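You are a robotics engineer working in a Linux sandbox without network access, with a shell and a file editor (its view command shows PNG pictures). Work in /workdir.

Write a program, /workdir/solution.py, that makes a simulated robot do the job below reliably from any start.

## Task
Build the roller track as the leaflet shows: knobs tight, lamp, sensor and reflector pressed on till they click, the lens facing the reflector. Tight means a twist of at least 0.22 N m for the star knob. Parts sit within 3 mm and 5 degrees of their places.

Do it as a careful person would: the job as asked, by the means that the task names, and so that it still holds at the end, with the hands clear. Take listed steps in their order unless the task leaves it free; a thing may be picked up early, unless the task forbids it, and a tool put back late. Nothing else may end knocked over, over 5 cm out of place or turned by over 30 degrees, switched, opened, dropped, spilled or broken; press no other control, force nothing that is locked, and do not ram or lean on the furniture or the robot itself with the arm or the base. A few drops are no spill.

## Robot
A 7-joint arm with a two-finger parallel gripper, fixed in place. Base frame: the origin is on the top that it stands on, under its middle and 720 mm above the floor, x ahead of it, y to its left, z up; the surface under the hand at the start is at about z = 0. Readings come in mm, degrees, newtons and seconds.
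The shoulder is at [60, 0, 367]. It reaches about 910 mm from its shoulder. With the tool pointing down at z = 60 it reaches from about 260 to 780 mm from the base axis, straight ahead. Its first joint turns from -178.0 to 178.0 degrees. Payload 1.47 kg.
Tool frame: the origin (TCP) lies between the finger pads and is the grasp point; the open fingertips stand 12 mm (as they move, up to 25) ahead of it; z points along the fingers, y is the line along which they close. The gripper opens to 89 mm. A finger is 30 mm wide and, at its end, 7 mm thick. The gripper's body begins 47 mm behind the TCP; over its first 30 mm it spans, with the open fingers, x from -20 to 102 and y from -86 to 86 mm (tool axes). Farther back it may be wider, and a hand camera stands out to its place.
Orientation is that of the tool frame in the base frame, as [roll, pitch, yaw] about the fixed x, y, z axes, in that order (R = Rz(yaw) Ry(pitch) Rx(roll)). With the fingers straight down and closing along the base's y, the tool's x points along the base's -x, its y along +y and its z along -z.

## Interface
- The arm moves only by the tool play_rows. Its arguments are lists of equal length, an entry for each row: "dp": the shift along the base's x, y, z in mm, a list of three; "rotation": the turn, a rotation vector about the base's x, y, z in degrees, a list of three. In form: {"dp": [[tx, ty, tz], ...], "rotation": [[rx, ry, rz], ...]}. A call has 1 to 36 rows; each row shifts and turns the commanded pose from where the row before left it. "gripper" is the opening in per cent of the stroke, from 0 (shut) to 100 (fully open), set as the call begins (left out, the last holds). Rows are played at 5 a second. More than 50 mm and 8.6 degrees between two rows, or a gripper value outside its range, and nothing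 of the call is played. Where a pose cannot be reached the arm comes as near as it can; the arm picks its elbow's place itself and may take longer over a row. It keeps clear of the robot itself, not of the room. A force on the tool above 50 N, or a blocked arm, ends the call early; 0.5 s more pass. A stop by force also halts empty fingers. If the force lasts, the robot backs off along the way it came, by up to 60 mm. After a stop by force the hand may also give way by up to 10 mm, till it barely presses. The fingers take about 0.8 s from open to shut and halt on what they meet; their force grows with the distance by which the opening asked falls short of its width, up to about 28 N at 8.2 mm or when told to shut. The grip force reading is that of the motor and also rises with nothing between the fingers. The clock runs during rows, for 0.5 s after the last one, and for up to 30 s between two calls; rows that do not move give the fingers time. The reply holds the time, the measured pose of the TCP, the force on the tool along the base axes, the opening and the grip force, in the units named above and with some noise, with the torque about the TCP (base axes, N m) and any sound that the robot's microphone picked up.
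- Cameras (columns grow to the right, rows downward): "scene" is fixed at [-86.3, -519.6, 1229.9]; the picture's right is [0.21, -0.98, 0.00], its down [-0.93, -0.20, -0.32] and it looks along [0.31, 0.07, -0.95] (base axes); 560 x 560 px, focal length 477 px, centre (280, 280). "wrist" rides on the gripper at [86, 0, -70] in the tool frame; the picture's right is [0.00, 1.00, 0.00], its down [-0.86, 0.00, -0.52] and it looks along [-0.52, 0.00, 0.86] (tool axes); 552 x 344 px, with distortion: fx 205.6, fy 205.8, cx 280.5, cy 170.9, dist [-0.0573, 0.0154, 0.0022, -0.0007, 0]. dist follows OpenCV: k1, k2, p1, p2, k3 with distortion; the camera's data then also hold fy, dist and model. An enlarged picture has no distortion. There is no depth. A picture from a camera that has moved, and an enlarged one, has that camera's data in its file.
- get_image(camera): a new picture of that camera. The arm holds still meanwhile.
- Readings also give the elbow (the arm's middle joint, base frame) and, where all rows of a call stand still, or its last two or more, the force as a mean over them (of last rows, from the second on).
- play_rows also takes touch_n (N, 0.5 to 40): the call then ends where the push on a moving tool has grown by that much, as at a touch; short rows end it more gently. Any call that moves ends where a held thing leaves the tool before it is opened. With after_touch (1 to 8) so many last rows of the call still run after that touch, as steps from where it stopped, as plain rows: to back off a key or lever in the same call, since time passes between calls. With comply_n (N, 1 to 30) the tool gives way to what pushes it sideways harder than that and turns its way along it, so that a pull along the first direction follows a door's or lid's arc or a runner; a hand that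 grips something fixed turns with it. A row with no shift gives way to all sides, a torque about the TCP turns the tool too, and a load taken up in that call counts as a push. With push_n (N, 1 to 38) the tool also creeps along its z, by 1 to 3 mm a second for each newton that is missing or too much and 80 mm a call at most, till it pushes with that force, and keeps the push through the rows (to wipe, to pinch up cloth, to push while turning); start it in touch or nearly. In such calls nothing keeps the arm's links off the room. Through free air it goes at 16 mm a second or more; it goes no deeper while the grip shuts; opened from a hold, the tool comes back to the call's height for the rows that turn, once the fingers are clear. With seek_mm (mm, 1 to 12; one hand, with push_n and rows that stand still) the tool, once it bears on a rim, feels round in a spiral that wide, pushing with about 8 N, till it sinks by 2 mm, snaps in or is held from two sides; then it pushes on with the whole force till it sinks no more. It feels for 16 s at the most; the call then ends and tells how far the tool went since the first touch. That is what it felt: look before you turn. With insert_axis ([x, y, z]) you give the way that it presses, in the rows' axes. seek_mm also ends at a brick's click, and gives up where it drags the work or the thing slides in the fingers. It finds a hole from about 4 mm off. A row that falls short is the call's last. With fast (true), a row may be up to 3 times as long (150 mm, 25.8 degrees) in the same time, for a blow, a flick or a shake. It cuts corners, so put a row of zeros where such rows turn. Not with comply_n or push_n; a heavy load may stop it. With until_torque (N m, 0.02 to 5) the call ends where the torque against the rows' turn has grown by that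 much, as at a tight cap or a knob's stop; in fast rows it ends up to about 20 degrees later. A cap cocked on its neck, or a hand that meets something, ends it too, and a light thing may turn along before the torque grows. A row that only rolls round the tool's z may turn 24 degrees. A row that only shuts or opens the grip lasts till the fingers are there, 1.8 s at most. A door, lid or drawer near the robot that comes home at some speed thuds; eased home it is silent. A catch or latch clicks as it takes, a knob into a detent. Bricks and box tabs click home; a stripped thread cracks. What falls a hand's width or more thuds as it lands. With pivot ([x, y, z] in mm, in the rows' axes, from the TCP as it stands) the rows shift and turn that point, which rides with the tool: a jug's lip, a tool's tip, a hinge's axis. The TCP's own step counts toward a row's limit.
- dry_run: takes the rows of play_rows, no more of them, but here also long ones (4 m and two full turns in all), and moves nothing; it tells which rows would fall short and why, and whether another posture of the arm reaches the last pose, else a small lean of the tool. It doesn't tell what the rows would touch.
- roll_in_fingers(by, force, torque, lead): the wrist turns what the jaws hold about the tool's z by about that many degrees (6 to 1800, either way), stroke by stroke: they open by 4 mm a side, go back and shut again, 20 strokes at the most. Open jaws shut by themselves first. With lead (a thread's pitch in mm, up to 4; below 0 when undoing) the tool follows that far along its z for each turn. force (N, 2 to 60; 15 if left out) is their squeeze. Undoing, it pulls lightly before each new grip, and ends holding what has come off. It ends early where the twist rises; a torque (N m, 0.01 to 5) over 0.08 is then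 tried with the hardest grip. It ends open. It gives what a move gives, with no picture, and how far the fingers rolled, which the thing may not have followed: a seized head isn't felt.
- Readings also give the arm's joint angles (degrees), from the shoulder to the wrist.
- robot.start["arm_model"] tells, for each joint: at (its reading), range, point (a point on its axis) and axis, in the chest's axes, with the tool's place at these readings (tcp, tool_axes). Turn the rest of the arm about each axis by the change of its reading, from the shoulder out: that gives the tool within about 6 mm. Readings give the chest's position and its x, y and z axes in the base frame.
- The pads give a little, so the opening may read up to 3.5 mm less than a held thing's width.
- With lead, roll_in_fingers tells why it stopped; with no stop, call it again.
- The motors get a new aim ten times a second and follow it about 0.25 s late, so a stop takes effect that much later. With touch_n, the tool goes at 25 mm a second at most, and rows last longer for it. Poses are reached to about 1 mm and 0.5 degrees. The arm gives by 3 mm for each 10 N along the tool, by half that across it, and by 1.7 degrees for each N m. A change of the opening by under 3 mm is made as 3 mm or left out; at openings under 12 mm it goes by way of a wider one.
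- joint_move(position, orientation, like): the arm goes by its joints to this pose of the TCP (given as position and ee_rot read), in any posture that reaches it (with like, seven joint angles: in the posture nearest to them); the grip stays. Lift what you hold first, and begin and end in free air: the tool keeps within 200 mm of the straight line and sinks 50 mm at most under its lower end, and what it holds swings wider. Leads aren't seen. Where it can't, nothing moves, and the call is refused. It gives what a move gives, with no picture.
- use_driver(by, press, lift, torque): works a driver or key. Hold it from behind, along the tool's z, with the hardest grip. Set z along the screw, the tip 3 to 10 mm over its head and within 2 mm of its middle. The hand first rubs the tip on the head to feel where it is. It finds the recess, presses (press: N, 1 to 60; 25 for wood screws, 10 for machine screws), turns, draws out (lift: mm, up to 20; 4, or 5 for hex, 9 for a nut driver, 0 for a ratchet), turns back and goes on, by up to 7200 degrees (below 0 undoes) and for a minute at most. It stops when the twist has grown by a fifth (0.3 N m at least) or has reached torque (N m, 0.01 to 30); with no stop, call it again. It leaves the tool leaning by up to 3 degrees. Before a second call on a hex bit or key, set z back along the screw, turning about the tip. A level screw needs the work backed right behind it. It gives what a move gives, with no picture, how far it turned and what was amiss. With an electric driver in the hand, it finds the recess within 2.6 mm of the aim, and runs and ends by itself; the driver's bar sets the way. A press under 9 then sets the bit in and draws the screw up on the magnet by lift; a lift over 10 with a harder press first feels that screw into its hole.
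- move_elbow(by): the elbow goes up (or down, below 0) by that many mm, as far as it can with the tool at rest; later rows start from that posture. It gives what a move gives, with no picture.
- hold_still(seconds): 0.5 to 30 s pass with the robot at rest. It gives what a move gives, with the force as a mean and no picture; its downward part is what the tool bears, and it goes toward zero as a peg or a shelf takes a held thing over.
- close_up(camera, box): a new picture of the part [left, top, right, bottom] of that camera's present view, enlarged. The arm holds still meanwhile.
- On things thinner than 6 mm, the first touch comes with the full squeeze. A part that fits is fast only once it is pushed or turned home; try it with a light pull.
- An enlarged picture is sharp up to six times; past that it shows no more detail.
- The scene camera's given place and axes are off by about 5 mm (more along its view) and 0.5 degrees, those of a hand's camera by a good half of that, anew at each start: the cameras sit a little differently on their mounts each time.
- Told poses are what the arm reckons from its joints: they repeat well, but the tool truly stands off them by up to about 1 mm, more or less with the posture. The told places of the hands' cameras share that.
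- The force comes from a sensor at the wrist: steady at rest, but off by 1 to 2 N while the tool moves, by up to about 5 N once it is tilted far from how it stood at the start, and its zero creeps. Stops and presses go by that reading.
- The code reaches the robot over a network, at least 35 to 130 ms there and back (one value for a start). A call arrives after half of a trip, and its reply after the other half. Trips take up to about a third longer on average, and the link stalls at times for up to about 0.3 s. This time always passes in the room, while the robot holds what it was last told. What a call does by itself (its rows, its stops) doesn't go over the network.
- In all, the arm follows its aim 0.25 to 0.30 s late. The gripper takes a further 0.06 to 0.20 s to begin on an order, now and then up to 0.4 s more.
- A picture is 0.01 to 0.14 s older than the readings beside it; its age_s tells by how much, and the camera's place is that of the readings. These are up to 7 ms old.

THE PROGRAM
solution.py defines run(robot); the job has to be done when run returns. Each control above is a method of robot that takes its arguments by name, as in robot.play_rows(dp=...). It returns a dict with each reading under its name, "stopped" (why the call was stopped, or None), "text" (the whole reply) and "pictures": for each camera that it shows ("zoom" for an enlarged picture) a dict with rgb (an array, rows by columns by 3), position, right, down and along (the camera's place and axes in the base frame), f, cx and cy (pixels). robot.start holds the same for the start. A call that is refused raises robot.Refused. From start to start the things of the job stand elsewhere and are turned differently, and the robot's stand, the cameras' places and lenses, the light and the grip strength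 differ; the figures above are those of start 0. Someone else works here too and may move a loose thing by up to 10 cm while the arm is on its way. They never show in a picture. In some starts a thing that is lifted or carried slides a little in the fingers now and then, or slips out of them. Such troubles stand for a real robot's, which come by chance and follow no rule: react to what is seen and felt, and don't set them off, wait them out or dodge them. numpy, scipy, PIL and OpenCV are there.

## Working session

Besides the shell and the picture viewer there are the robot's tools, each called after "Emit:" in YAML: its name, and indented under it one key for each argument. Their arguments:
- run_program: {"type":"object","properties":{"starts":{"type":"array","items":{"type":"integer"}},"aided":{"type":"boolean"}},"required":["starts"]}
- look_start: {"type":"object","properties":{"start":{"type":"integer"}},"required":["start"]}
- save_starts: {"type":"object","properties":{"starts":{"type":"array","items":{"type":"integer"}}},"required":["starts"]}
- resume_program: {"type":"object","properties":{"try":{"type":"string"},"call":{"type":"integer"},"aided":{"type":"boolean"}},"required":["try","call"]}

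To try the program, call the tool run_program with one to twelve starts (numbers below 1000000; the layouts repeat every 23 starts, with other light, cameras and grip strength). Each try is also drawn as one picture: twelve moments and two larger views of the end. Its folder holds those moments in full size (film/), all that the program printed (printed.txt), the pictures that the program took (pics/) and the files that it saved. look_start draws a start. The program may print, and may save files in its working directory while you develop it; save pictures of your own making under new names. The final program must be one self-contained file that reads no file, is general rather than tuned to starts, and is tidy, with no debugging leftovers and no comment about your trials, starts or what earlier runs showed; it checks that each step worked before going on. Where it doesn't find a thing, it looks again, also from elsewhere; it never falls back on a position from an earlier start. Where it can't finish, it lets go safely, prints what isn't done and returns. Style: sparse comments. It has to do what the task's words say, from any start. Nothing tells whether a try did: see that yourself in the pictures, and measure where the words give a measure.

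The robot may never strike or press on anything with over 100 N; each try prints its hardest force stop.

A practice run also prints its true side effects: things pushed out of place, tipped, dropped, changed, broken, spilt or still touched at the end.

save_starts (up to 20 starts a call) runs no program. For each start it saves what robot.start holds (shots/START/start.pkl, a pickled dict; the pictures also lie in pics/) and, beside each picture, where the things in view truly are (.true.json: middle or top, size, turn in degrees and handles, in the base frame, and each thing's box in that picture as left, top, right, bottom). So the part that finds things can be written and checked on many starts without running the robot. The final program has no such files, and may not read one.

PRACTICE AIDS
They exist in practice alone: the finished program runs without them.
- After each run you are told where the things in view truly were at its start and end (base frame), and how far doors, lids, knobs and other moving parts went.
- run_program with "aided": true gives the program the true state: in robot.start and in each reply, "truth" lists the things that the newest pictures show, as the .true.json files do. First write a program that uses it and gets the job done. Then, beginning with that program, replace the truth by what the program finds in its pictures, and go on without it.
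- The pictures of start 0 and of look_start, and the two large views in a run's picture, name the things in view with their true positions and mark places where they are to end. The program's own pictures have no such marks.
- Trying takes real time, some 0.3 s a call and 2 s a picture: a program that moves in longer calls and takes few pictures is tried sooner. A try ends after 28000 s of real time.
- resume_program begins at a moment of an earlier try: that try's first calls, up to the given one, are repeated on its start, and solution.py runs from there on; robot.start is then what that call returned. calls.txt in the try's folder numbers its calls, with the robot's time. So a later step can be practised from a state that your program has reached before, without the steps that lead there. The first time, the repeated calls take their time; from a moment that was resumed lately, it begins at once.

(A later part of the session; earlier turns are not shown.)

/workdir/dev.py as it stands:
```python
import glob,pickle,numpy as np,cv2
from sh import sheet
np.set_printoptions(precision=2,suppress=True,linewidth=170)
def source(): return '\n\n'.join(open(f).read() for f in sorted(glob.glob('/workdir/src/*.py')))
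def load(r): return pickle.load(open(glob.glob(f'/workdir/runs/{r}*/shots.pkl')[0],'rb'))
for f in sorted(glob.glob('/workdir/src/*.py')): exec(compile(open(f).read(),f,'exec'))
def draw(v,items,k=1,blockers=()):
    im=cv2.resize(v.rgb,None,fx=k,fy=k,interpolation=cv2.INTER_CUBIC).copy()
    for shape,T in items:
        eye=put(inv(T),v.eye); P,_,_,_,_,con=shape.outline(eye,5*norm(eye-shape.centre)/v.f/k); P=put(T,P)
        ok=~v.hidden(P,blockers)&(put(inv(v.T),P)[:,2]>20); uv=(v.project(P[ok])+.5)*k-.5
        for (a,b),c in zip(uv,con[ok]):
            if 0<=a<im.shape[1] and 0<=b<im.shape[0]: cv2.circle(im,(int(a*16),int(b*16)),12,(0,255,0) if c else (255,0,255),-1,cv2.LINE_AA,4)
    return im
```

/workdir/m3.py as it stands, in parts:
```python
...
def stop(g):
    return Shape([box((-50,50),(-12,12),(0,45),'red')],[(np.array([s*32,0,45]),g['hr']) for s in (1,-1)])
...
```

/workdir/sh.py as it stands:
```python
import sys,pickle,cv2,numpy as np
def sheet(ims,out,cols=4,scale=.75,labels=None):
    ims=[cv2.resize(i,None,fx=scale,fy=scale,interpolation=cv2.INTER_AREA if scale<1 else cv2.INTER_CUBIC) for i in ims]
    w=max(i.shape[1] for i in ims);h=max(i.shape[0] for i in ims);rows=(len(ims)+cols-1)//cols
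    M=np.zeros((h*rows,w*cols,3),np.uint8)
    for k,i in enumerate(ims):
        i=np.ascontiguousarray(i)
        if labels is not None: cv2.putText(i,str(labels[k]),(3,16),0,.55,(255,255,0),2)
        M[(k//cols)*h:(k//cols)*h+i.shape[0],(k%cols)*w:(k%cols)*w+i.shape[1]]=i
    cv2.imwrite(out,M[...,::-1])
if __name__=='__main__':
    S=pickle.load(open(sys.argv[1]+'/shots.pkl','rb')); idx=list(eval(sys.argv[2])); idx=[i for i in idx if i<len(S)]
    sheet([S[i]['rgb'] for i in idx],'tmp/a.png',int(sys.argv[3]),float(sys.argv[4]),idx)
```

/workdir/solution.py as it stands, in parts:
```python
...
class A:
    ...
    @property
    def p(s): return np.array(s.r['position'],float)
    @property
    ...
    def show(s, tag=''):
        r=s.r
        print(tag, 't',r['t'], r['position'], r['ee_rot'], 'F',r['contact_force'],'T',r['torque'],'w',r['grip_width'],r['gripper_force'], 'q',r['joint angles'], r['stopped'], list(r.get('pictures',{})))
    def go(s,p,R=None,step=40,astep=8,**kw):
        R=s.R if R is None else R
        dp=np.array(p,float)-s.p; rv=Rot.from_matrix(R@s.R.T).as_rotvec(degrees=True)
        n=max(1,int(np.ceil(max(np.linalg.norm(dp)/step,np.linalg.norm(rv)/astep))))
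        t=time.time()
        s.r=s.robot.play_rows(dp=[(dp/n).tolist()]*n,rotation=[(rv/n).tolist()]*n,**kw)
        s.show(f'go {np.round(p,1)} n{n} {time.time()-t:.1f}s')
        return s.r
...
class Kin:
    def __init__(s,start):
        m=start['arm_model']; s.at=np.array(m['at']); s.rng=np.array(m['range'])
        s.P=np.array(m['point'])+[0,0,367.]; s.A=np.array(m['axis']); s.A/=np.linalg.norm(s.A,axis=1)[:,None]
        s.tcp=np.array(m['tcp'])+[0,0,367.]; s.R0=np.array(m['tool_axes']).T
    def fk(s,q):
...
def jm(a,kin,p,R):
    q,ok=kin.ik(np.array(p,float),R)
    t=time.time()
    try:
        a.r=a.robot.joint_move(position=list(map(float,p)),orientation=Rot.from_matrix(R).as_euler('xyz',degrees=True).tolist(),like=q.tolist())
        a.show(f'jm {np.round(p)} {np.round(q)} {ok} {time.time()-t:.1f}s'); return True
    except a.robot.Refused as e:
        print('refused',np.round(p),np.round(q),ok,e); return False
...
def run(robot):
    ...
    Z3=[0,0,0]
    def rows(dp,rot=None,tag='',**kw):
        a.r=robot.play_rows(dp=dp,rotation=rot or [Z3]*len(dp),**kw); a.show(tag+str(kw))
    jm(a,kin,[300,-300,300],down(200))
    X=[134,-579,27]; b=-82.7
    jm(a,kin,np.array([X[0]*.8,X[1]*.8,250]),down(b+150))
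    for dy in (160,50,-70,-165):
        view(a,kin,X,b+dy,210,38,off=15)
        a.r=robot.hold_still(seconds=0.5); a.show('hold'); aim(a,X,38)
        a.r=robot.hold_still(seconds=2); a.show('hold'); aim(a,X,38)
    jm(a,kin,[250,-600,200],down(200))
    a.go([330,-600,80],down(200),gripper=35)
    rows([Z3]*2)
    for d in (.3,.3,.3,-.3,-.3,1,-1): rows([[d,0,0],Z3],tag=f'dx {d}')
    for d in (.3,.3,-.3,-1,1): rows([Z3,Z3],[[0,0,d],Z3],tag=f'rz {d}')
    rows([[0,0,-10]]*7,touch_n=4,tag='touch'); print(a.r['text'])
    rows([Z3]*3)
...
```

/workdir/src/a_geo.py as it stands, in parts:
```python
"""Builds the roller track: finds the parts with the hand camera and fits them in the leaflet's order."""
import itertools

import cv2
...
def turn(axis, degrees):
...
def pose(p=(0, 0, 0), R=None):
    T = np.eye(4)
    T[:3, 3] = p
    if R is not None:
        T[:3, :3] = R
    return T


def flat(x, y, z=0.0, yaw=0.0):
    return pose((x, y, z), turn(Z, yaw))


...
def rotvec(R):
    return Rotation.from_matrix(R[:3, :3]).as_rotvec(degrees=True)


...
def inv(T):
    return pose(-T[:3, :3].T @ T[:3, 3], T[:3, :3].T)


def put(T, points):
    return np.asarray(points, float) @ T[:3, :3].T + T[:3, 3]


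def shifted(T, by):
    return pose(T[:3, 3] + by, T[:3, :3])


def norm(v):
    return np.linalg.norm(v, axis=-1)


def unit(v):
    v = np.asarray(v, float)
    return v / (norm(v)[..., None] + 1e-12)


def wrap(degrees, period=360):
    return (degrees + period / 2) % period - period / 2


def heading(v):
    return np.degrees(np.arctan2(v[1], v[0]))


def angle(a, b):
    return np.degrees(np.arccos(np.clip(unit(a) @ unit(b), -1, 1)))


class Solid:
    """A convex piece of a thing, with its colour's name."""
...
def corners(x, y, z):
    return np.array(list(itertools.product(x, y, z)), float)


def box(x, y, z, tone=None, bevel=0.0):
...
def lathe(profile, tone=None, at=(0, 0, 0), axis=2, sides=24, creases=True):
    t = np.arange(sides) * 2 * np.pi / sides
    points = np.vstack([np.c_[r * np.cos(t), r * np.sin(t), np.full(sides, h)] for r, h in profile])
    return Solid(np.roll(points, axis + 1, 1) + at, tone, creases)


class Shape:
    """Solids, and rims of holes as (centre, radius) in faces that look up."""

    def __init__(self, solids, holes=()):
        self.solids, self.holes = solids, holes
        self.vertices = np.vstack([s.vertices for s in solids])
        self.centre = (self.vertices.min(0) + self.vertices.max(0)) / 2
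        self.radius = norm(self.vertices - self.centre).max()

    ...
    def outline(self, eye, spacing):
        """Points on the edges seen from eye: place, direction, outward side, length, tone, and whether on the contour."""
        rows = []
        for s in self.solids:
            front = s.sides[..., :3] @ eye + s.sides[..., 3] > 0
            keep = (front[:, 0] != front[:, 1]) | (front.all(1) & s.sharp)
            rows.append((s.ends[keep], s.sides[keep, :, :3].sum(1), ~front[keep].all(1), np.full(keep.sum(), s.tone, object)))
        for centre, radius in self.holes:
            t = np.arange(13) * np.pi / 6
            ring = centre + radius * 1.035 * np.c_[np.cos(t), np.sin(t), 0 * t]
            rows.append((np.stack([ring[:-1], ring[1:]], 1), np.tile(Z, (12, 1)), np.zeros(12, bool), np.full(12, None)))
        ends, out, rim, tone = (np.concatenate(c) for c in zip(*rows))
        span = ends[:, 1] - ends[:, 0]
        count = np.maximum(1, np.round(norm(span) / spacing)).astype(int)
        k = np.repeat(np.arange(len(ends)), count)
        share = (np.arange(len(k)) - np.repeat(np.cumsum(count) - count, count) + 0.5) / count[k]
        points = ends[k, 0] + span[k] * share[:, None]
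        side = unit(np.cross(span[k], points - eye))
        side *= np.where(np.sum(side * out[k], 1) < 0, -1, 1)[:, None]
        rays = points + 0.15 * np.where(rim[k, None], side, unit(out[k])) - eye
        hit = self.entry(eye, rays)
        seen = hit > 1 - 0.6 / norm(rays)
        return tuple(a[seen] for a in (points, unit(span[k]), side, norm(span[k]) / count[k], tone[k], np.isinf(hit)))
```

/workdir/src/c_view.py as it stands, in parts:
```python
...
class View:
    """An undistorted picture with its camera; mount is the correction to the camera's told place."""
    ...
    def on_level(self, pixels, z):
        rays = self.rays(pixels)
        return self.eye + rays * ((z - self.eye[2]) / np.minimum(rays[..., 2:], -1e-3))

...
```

View /workdir/tmp/a.png

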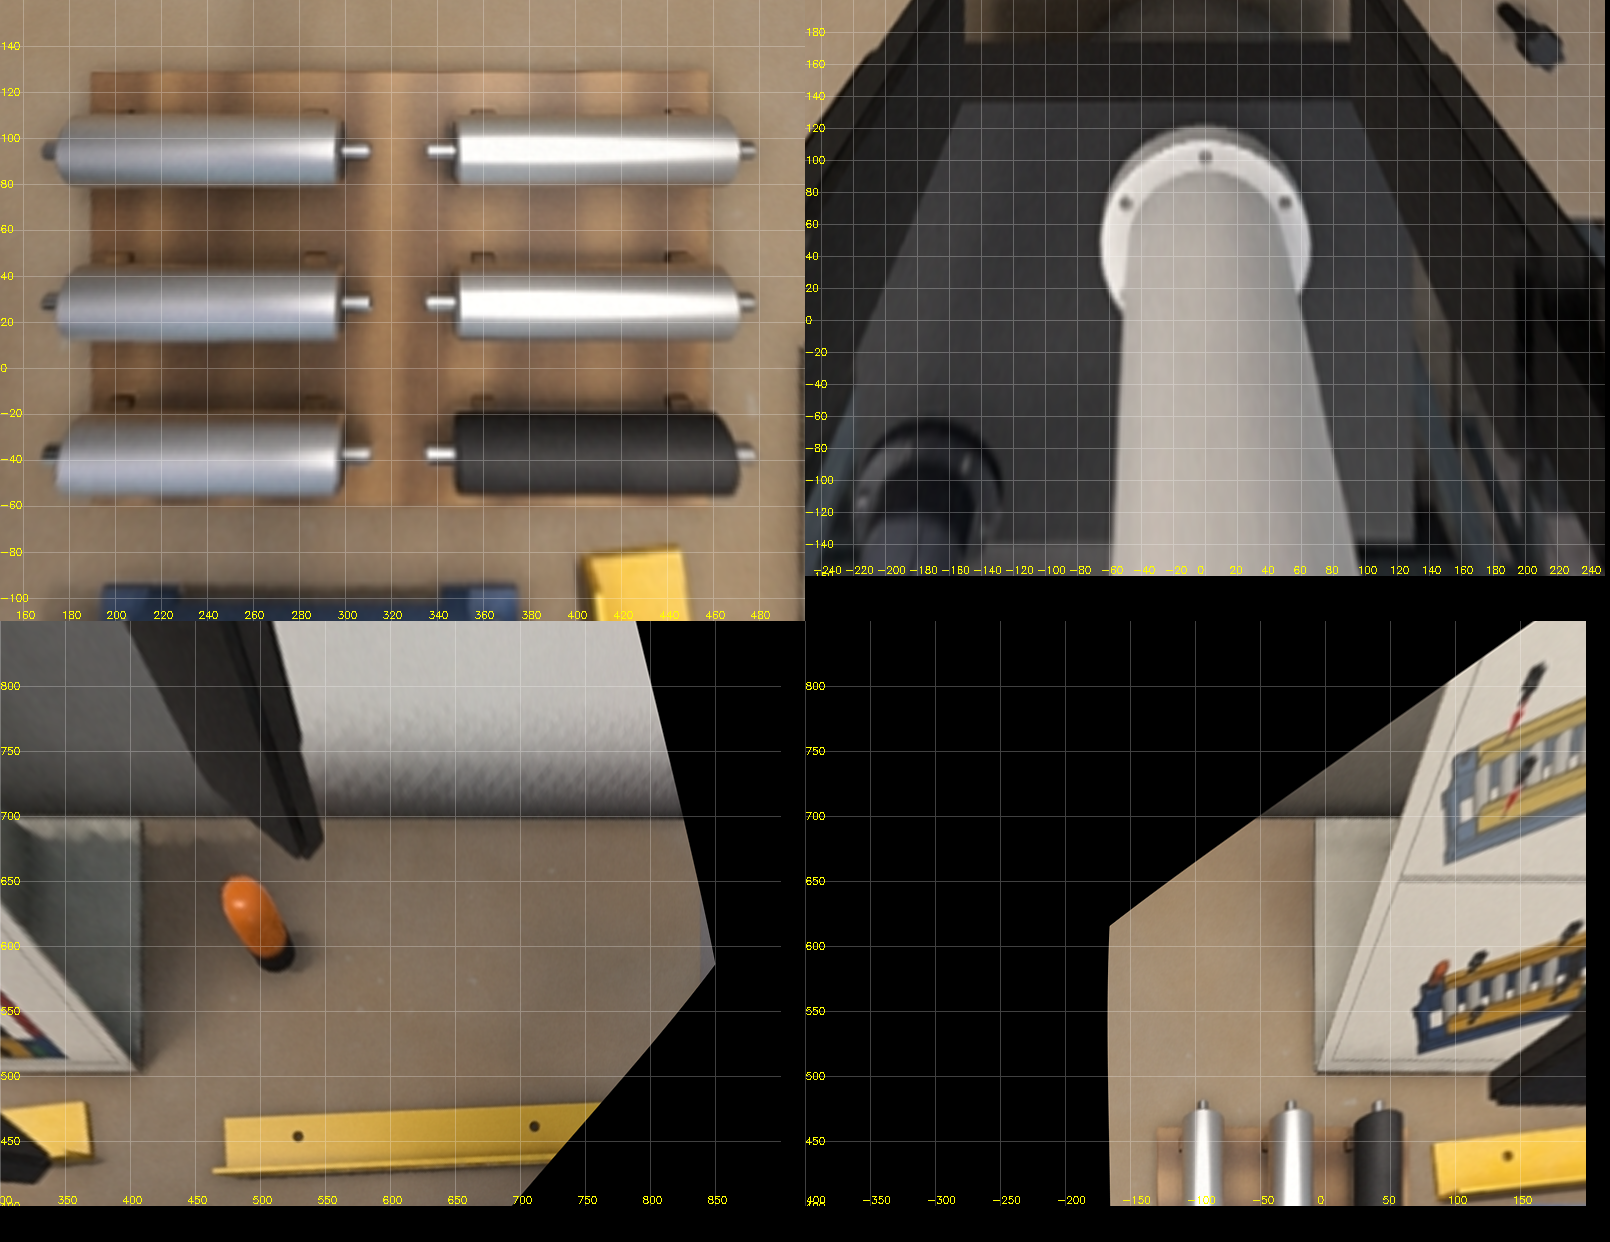

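```bash
cd /workdir; cat > src/b_shapes.py <<'EOF'
# ---------------------------------------------------------------- the things and the hand

TOP = 51.0
SLOTS = 52.0 * (np.arange(6) - 2.5)
STUDS = [(u, v) for v in (86, -86) for u in (-90, 90)]
PEG_U, PIN_U, SOCKET_U, SIDE_V = 168.0, 200.0, -170.0, 86.0


def post(radius, low, high, at=(0, 0, 0), axis=2):
    return lathe([(radius * 1.03, low), (radius * 1.03, high)], at=at, axis=axis, sides=12)


def frame_shapes():
    """The frame as seen and as bumped into: x runs toward the end stop, y toward the lamp's side."""
    seen = [box((186, 214), (-58, 58), (TOP - 28, TOP), "blue"), box((-187, -167), (-58, 58), (13, 33), "blue")]
    bulk = list(seen)
    for s in (1, -1):
        wall, flange = sorted((s * 58, s * 70.3)), sorted((s * 70.3, s * 104))
        seen += [box((-190, 214), flange, (TOP - 4, TOP), "blue"), box((-190, 214), wall, (1, TOP - 10), "blue")]
        for a, b in zip([-190, *(SLOTS + 4.7)], [*(SLOTS - 4.7), 214]):
            ridge = (a + 3 * (a > -190), b - 3 * (b < 214))
            seen.append(Solid(np.vstack([corners((a, b), wall, (TOP - 10, TOP - 4)), corners(ridge, wall, [TOP])]), "blue"))
        peg = np.vstack([corners((-5, 5), (-5, 5), (0, 12)), corners((-3.3, 3.3), (-3.3, 3.3), [15])])
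        seen += [Solid(peg + [PEG_U, s * SIDE_V, TOP]),
                 lathe([(4, 0), (4, 22), (2.2, 26)], at=(PIN_U, s * 32, TOP), sides=16)]
        bulk += [box((-190, 214), wall, (0, TOP)), box((-190, 214), flange, (TOP - 4, TOP)),
                 box((-190, 214), sorted((s * 70, s * 97)), (0, 4)),
                 post(7, 0, 15, (PEG_U, s * SIDE_V, TOP)), post(4, 0, 26, (PIN_U, s * 32, TOP))]
    seen += [lathe([(3, 0), (3, 14.5), (2, 16)], at=(u, v, TOP), sides=16) for u, v in STUDS]
    seen.append(lathe([(8, 0), (8, 9), (6, 12)], at=(SOCKET_U, SIDE_V, TOP), creases=False))
    bulk += [post(3, 0, 16, (u, v, TOP)) for u, v in STUDS] + [post(8, 0, 12, (SOCKET_U, SIDE_V, TOP))]
    return Shape(seen), Shape(bulk)


def roller_shape(tone):
    return Shape([lathe([(13, -55), (15, -53), (15, 53), (13, 55)], tone, axis=0, sides=32, creases=False),
                  lathe([(3.9, -67), (3.9, 67)], "steel", axis=0, sides=16, creases=False)])


def knob_shape():
    solids = [lathe([(8, 0), (8, 22)], "black", creases=False)]
    for lobe in range(6):
        t = np.radians(np.linspace(-30, 30, 7) + 60 * lobe)
        r = 15 + 2 * np.cos(6 * t)
        rings = [np.c_[np.r_[0, (r - b) * np.cos(t)], np.r_[0, (r - b) * np.sin(t)], np.full(8, h)]
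                 for b, h in ((0.7, 22), (0, 23), (0, 33.5), (1.2, 35))]
        solids.append(Solid(np.vstack(rings), "black", creases=False))
    return Shape(solids, contour_only=True)


def lamp_shape():
    t = np.radians(np.linspace(0, 84, 7))
    dome = [(15, 16), *zip(15 * np.cos(t), 36 + 15 * np.sin(t))]
    return Shape([lathe([(16, 0), (16, 16)], "black", creases=False), lathe(dome, "orange", creases=False)])


FRAME, FRAME_BULK = frame_shapes()
ROLLER_BULK = Shape([post(15, -55, 55, axis=0), post(4, -67, 67, axis=0)])
SHAPES = {
    "steel roller": roller_shape("steel"),
    "brake roller": roller_shape("black"),
    "guide rail": Shape([box((-145, 145), (-18, 22), (0, 3), "yellow"), box((-145, 145), (-22, -18), (0, 22), "yellow")],
                        [(np.array([u, 6, 3]), 4) for u in (-90, 90)]),
    "star knob": knob_shape(),
    "end stop": Shape([box((-50, 50), (-12, 12), (0, 45), "red")], [(np.array([u, 0, 45]), 4.7) for u in (-32, 32)]),
    "reflector": Shape([box((-11, 11), (-11, 11), (0, 17), "white"), box((-11, 11), (-11, 11), (17, 21.5), "white", 1),
                        box((-15, 15), (-4, 4), (22, 54), "white", 1), box((-12, 12), (3, 4.8), (26, 51), "red")]),
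    "light sensor": Shape([box((-11, 11), (-11, 11), (0, 17), "green"), box((-11, 11), (-11, 11), (17, 50), "green", 1.2),
                           lathe([(8, 11), (8, 19), (7, 20)], "black", (0, 0, 38), 1, creases=False),
                           lathe([(4, -11), (4, -16)], "steel", (0, 0, 29), 1, 16, creases=False)]),
    "signal lamp": lamp_shape(),
}
BULKS = {
    "steel roller": ROLLER_BULK,
    "brake roller": ROLLER_BULK,
    "guide rail": SHAPES["guide rail"],
    "star knob": Shape([post(8, 0, 22), post(16.5, 22, 35)]),
    "end stop": SHAPES["end stop"],
    "reflector": Shape([box((-11, 11), (-11, 11), (0, 21.5)), box((-15, 15), (-4, 4.8), (21.5, 54))]),
    "light sensor": Shape([box((-11, 11), (-11, 11), (0, 50)), box((-8, 8), (-16, 21), (25, 46))]),
    "signal lamp": Shape([post(16, 0, 16), post(15, 16, 51)]),
}

LEAFLET = Shape([Solid([(x, y, z) for x in (-210, 210) for y, z in ((0, 0), (135, 265), (138, 264), (4, 0))], "white")])
LEAFLET_BULK = Shape([Solid([(x, y, z) for x in (-212, 212) for y, z in ((-2, 0), (133, 268), (140, 268), (197, 0))])])
TRAY = Shape([box((-134, 134), (-95, 95), (0, 6))])
TRAY_BULK = Shape(TRAY.solids + [box((x - 5, x + 5), (y - 19, y + 19), (6, 13))
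                                 for x in (-120, -36, 36, 120) for y in (-62, 0, 62)])
STAND = Shape([box((-140, 140), (-128, 224), (68, 100)), post(118, 0, 68, (0, 40, 0)), post(62, 100, 440, (60, 0, 0)),
               post(40, 100, 1200, (-105, 165, 0))])
STROKE = 89.0


def tip_depth(width):
    """How far the fingertips stand ahead of the TCP at an opening."""
    return np.sqrt(55 ** 2 - (width / 2 - 9) ** 2) - 30


def finger_solids(width, grow=0.0):
    h, tip, solids = width / 2, tip_depth(width), []
    for s in (1, -1):
        for half, outline in ((15, [(0, 0), (7, 0), (7, -17), (0, -17)]),
                              (15, [(0, -17), (11, -17), (11, -39), (0, -39)]),
                              (17, [(0, -39), (15, -39), (29, -57), (32, -70), (0, -70)]),
                              (8, [(20, -57), (30, -57), (42, -74), (42, -88), (20, -100)])):
            solids.append(Solid([(x, s * (h + y + (grow if y else -grow)), tip + z + grow * (z > -50))
                                 for x in (-half - grow, half + grow) for y, z in outline]))
    return solids


PALM = Solid(np.vstack([corners((-23, 23), (-51, 51), [-47]), corners((-37, 37), (-50, 50), (-110, -150))]))
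HAND_SOLIDS = [PALM, box((-58, -30), (-19, 19), (-122, -68)), box((70, 108), (-18, 18), (-100, -57)),
               Solid(np.vstack([corners([30], (-8, 8), (-122, -102)), corners([80], (-8, 8), (-98, -78))])),
               post(45, -250, -150)]


@functools.lru_cache(maxsize=None)
def finger_shape(width):
    return Shape(finger_solids(width, 1.2) + [PALM])


def skin(solids, spacing):
    """Points on the solids' corners and edges, and across their larger faces."""
    points = []
    for s in solids:
        pairs = [(a, b) for a, b in itertools.combinations(s.vertices, 2)
                 if np.abs(s.planes[:, :3] @ (a + b) / 2 + s.planes[:, 3]).min() < 1e-3]
        points += [np.linspace(a, b, int(norm(b - a) / spacing) + 2) for a, b in pairs]
    points = np.vstack(points)
    return points[np.unique(np.round(points / (0.6 * spacing)), axis=0, return_index=True)[1]]
EOF
python3 - <<'EOF'
import re
s=open('src/a_geo.py').read()
s=s.replace('import itertools\n','import functools\nimport itertools\n')
s=s.replace('''    def __init__(self, solids, holes=()):
        self.solids, self.holes = solids, holes
''','''    def __init__(self, solids, holes=(), contour_only=False):
        self.solids, self.holes, self.contour_only = solids, holes, contour_only
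''')
s=s.replace('''        seen = hit > 1 - 0.6 / norm(rays)
''','''        seen = np.isinf(hit) if self.contour_only else hit > 1 - 0.6 / norm(rays)
''')
open('src/a_geo.py','w').write(s)
EOF
cat > src/e_arm.py <<'EOF'
# ---------------------------------------------------------------- the arm

DOWN = np.diag([1.0, -1.0, -1.0])
CAMERA = pose((86, 0, -70), np.array([[0, 1, 0], [-0.856, 0, -0.517], [-0.517, 0, 0.856]]).T)
STILL = [0.0, 0.0, 0.0]


class Kinematics:
    """The arm's joints, with the elbow kept upright."""

    def __init__(self, start):
        model = start["arm_model"]
        chest = pose(start["chest position"], np.array(start["chest axes"]).T)
        self.at = np.array(model["at"])
        self.points = put(chest, model["point"])
        self.axes = unit(np.array(model["axis"]) @ chest[:3, :3].T)
        self.tool = chest @ pose(model["tcp"], np.array(model["tool_axes"]).T)
        self.limits = np.array(model["range"]) + np.outer([5, 5, 5, 4, 20, 5, 12], [1, -1])
        self.limits[3, 0] = 24
        self.shoulder = self.points[1]

    def forward(self, q):
        R, t, points, axes = np.eye(3), np.zeros(3), np.empty((7, 3)), np.empty((7, 3))
        for k in range(7):
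            points[k], axes[k] = R @ self.points[k] + t, R @ self.axes[k]
            R = R @ turn(self.axes[k], q[k] - self.at[k])
            t = points[k] - R @ self.points[k]
        return pose(t, R) @ self.tool, points, axes

    def may_reach(self, T):
        wrist = T[:3, 3] - 247 * T[:3, 2] - self.shoulder
        return norm(wrist - 76 * unit(wrist - (wrist @ T[:3, 2]) * T[:3, 2])) < 655

    def solve(self, T, seed=None):
        """The joint angles for a pose, or None."""
        if seed is None:
            wrist = T[:3, 3] - 247 * T[:3, 2] - self.shoulder
            bend = np.degrees(np.arccos(np.clip((norm(wrist) - 76) / 660, 0.2, 0.97)))
            lift = 85 - bend - np.degrees(np.arcsin(unit(wrist)[2]))
            spin = wrap(heading(wrist) - heading(T[:3, 0]))
            q = np.array([heading(wrist), lift, 0, 2 * bend + 10, 0, max(170 - lift - 2 * bend, 25), spin])
        else:
            q = np.array(seed, float)
        for _ in range(25):
            now, points, axes = self.forward(q)
            R = T[:3, :3] @ now[:3, :3].T
            error = np.r_[(T[:3, 3] - now[:3, 3]) / 300, (R - R.T)[[2, 0, 1], [1, 2, 0]] / 2]
            if np.abs(error).max() < 1e-3:
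                if seed is None:
                    q[6] = wrap(q[6])
                return q if np.all((q > self.limits[:, 0]) & (q < self.limits[:, 1])) and np.trace(R) > 2 else None
            J = np.r_[np.cross(axes, now[:3, 3] - points).T / 300, axes.T]
            J[:, 2] *= 0.15
            step = J.T @ np.linalg.solve(J @ J.T + 1e-4 * np.eye(6), error)
            step[2] *= 0.15
            q += np.degrees(step) * min(1, 0.4 / np.abs(step).max())
        return None

    def polar(self, T, roll):
        """Bearing, radius, height, lean (two angles) and the spin nearest to the last joint's angle."""
        p = T[:3, 3] - self.shoulder * [1, 1, 0]
        R = turn(Z, -heading(p)) @ T[:3, :3]
        lean = unit(np.cross(-Z, R[:, 2])) * angle(-Z, R[:, 2])
        spin = -heading(Rotation.from_rotvec(-lean, degrees=True).apply(R[:, 0]))
        return np.array([heading(p), norm(p[:2]), p[2], lean[0], lean[1], roll + wrap(spin - roll)])

    def from_polar(self, bearing, radius, height, lean_x, lean_y, spin):
        lean = Rotation.from_rotvec([lean_x, lean_y, 0], degrees=True).as_matrix()
        return flat(*self.shoulder[:2], 0, bearing) @ pose((radius, 0, height), lean @ turn(Z, -spin) @ DOWN)


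def between(A, B, share):
    R = Rotation.from_rotvec(rotvec(B @ inv(A)) * share, degrees=True).as_matrix()
    return pose(A[:3, 3] + share * (B[:3, 3] - A[:3, 3]), R @ A[:3, :3])


def row_count(A, B, step):
    return max(norm(B[:3, 3] - A[:3, 3]) / step, norm(rotvec(B @ inv(A))) / 8.0)


class Arm:
    def __init__(self, robot):
        self.robot = robot
        self.state = robot.start
        self.kin = Kinematics(robot.start)
        self.mount = np.eye(4)
        self.table = np.zeros(3)

    @property
    def T(self):
        return pose(self.state["position"], Rotation.from_euler("xyz", self.state["ee_rot"], degrees=True).as_matrix())

    @property
    def joints(self):
        return np.array(self.state["joint angles"])

    @property
    def width(self):
        return self.state["grip_width"]

    @property
    def force(self):
        return np.array(self.state.get("mean force", self.state["contact_force"]), float)

    def call(self, name, **arguments):
        self.state = getattr(self.robot, name)(**arguments)
        trace(self, name, arguments)
        return self.state["stopped"]

    def rows(self, shifts, turns=None, opening=None, **options):
        """Plays rows, in as many calls as they need; gives the reason of a stop."""
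        shifts = np.array(shifts, float).reshape(-1, 3)
        turns = np.zeros_like(shifts) if turns is None else np.array(turns, float)
        if opening is not None:
            options["gripper"] = float(np.clip(100 * opening / STROKE, 0, 100))
        for k in np.array_split(np.arange(len(shifts)), (len(shifts) + 35) // 36):
            if self.call("play_rows", dp=shifts[k].tolist(), rotation=turns[k].tolist(), **options):
                break
        return self.state["stopped"]

    def steps(self, path, step, start=None):
        """Rows along the poses, starting and ending gently."""
        path = [self.T if start is None else start, *path]
        marks = np.cumsum([0] + [row_count(a, b, step) + 1e-6 for a, b in zip(path, path[1:])])
        count = int(np.ceil(marks[-1]))
        pace = np.ones(count) if count < 3 else np.r_[0.4, np.ones(count), 0.4]
        poses = [path[0]]
        for mark in np.cumsum(pace) / pace.sum() * marks[-1]:
            k = min(np.searchsorted(marks, mark), len(path) - 1)
            poses.append(between(path[k - 1], path[k], (mark - marks[k - 1]) / (marks[k] - marks[k - 1])))
        return ([b[:3, 3] - a[:3, 3] for a, b in zip(poses, poses[1:])],
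                [rotvec(b @ inv(a)) for a, b in zip(poses, poses[1:])])

    def follow(self, path, step=40, **options):
        return self.rows(*self.steps(path, step), **options)

    def grip(self, opening):
        self.rows([STILL], opening=opening)

    def wait(self, seconds=0.5):
        self.call("hold_still", seconds=seconds)

    def reposture(self, T):
        q = self.kin.solve(T)
        self.call("joint_move", position=T[:3, 3].tolist(), like=q.tolist(),
                  orientation=Rotation.from_matrix(T[:3, :3]).as_euler("xyz", degrees=True).tolist())

    def picture(self, box):
        picture = self.robot.close_up(camera="wrist", box=[int(b) for b in box])["pictures"]["zoom"]
        view = View(picture, self.mount, self.T, round(self.width))
        view.table = self.table
        record(picture, self)
        return view
EOF
cat > src/z_dbg.py <<'EOF'
import pickle, time
SHOTS = []
def record(picture, arm):
    p = dict(picture); p['tool'] = arm.T; p['width'] = round(arm.width); p['mount'] = arm.mount; p['table'] = arm.table; p['t'] = arm.state['t']
    SHOTS.append(p)
def trace(arm, name, a):
    r = arm.state
    o = {k: (round(v, 1) if isinstance(v, float) else v) for k, v in a.items() if k not in ('dp', 'rotation', 'like', 'position', 'orientation')}
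    d = np.round(np.sum(a['dp'], 0), 1).tolist() if 'dp' in a else ''
    extra = {k: v for k, v in r.items() if k not in ('stopped', 'text', 't', 'position', 'ee_rot', 'contact_force', 'torque', 'grip_width', 'gripper_force', 'joint angles', 'elbow', "joints allow a turn about the tool's z of", 'chest position', 'chest axes', 'truth', 'pictures', 'mean force')}
    print(f"    . {r['t']} {name[:5]} {d} {o} p{r['position']} r{r['ee_rot']} F{r.get('mean force', r['contact_force'])} T{r['torque']} w{r['grip_width']}/{r['gripper_force']} q{np.round(r['joint angles']).astype(int).tolist()} {r['stopped'] or ''} {extra or ''}")
def dump():
    pickle.dump(SHOTS, open('shots.pkl', 'wb'))
EOF
cat > exp1.py <<'EOF'
def run(robot):
    arm = Arm(robot); kin = arm.kin
    v = View(robot.start['pictures']['scene']); c = v.rgb.astype(float)
    m = (c[..., 2] > 1.5 * c[..., 0] + 10)
    P = v.on_level(np.argwhere(m)[:, ::-1], 45); b = heading(np.median(P, 0) - kin.shoulder); print(np.median(P, 0), b)
    arm.follow([shifted(arm.T, Z * (400 - arm.T[2, 3]))], opening=89)
    stops = [(b + d, 450, 380, 0, 0, 90) for d in (75, 45, 15, -15, -42)]
    stops += [(b + d, 450, 380, 0, 0, -90) for d in (-45, -15, 15, 45, 75)]
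    last = None
    for s in stops:
        s = np.array(s, float)
        if last is None: arm.reposture(kin.from_polar(*s))
        else: arm.follow([kin.from_polar(*x) for x in np.linspace(last, s, 12)[1:]])
        last = s
        arm.wait()
        arm.picture((0, 0, 320, 200)); arm.picture((232, 0, 552, 200))
    dump()
EOF
cat > build.py <<'EOF'
import sys,glob
files=[f for f in sorted(glob.glob('/workdir/src/*.py'))]+sys.argv[1:]
open('/workdir/solution.py','w').write('\n\n'.join(open(f).read() for f in files))
EOF
python3 build.py exp1.py; python3 - <<'EOF'
from dev import *
import time
k=Kinematics(pickle.load(open('shots/0/start.pkl','rb')))
for a in [(-50,450,380,0,0,90),(-50,700,25,0,0,90),(-50,810,25,0,-35,150),(-50,830,25,0,-42,150),(0,136,25,0,15,0),(0,136,25,0,25,0),(0,190,30,0,0,0),(0,210,30,0,0,0),(-30,450,30,35,0,10)]:
    T=k.from_polar(*a); t=time.time(); q=k.solve(T); print(a,T[:3,2],k.may_reach(T),q,k.polar(T,0),round(time.time()-t,4))
EOF
```

```text
(-50, 450, 380, 0, 0, 90) [ 0.  0. -1.] True [-49.99  -5.41   0.   114.19   0.01  71.21  90.  ] [-50. 450. 380.   0.  -0.  90.] 0.0009
(-50, 700, 25, 0, 0, 90) [ 0.  0. -1.] True [-49.99  73.92   0.    49.84   0.    56.23  90.  ] [-50. 700.  25.   0.  -0.  90.] 0.0006
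(-50, 810, 25, 0, -35, 150) [ 0.37 -0.44 -0.82] True [-49.91  83.02  -0.13  48.12   0.29  13.85 149.84] [-50. 810.  25.  -0. -35. 150.] 0.0008
(-50, 830, 25, 0, -42, 150) [ 0.43 -0.51 -0.74] True [-49.78  90.53  -0.39  38.26   1.05   9.2  149.38] [-50. 830.  25.  -0. -42. 150.] 0.0008
(0, 136, 25, 0, 15, 0) [-0.26  0.   -0.97] True None [  0. 136.  25.   0.  15.   0.] 0.0006
(0, 136, 25, 0, 25, 0) [-0.42  0.   -0.91] True [  0.01  17.55   0.   169.81  -0.    17.63   0.  ] [  0. 136.  25.   0.  25.   0.] 0.0005
(0, 190, 30, 0, 0, 0) [ 0.  0. -1.] True None [  0. 190.  30.   0.  -0.   0.] 0.0008
(0, 210, 30, 0, 0, 0) [ 0.  0. -1.] True [  0.01  18.73   0.01 175.63   0.01 -14.37  -0.  ] [  0. 210.  30.   0.  -0.   0.] 0.0006
(-30, 450, 30, 35, 0, 10) [ 0.29  0.5  -0.82] True [-45.03  39.04   3.1  120.15  51.99  42.41 -48.32] [-30. 450.  30.  35.   0.  10.] 0.0008
```

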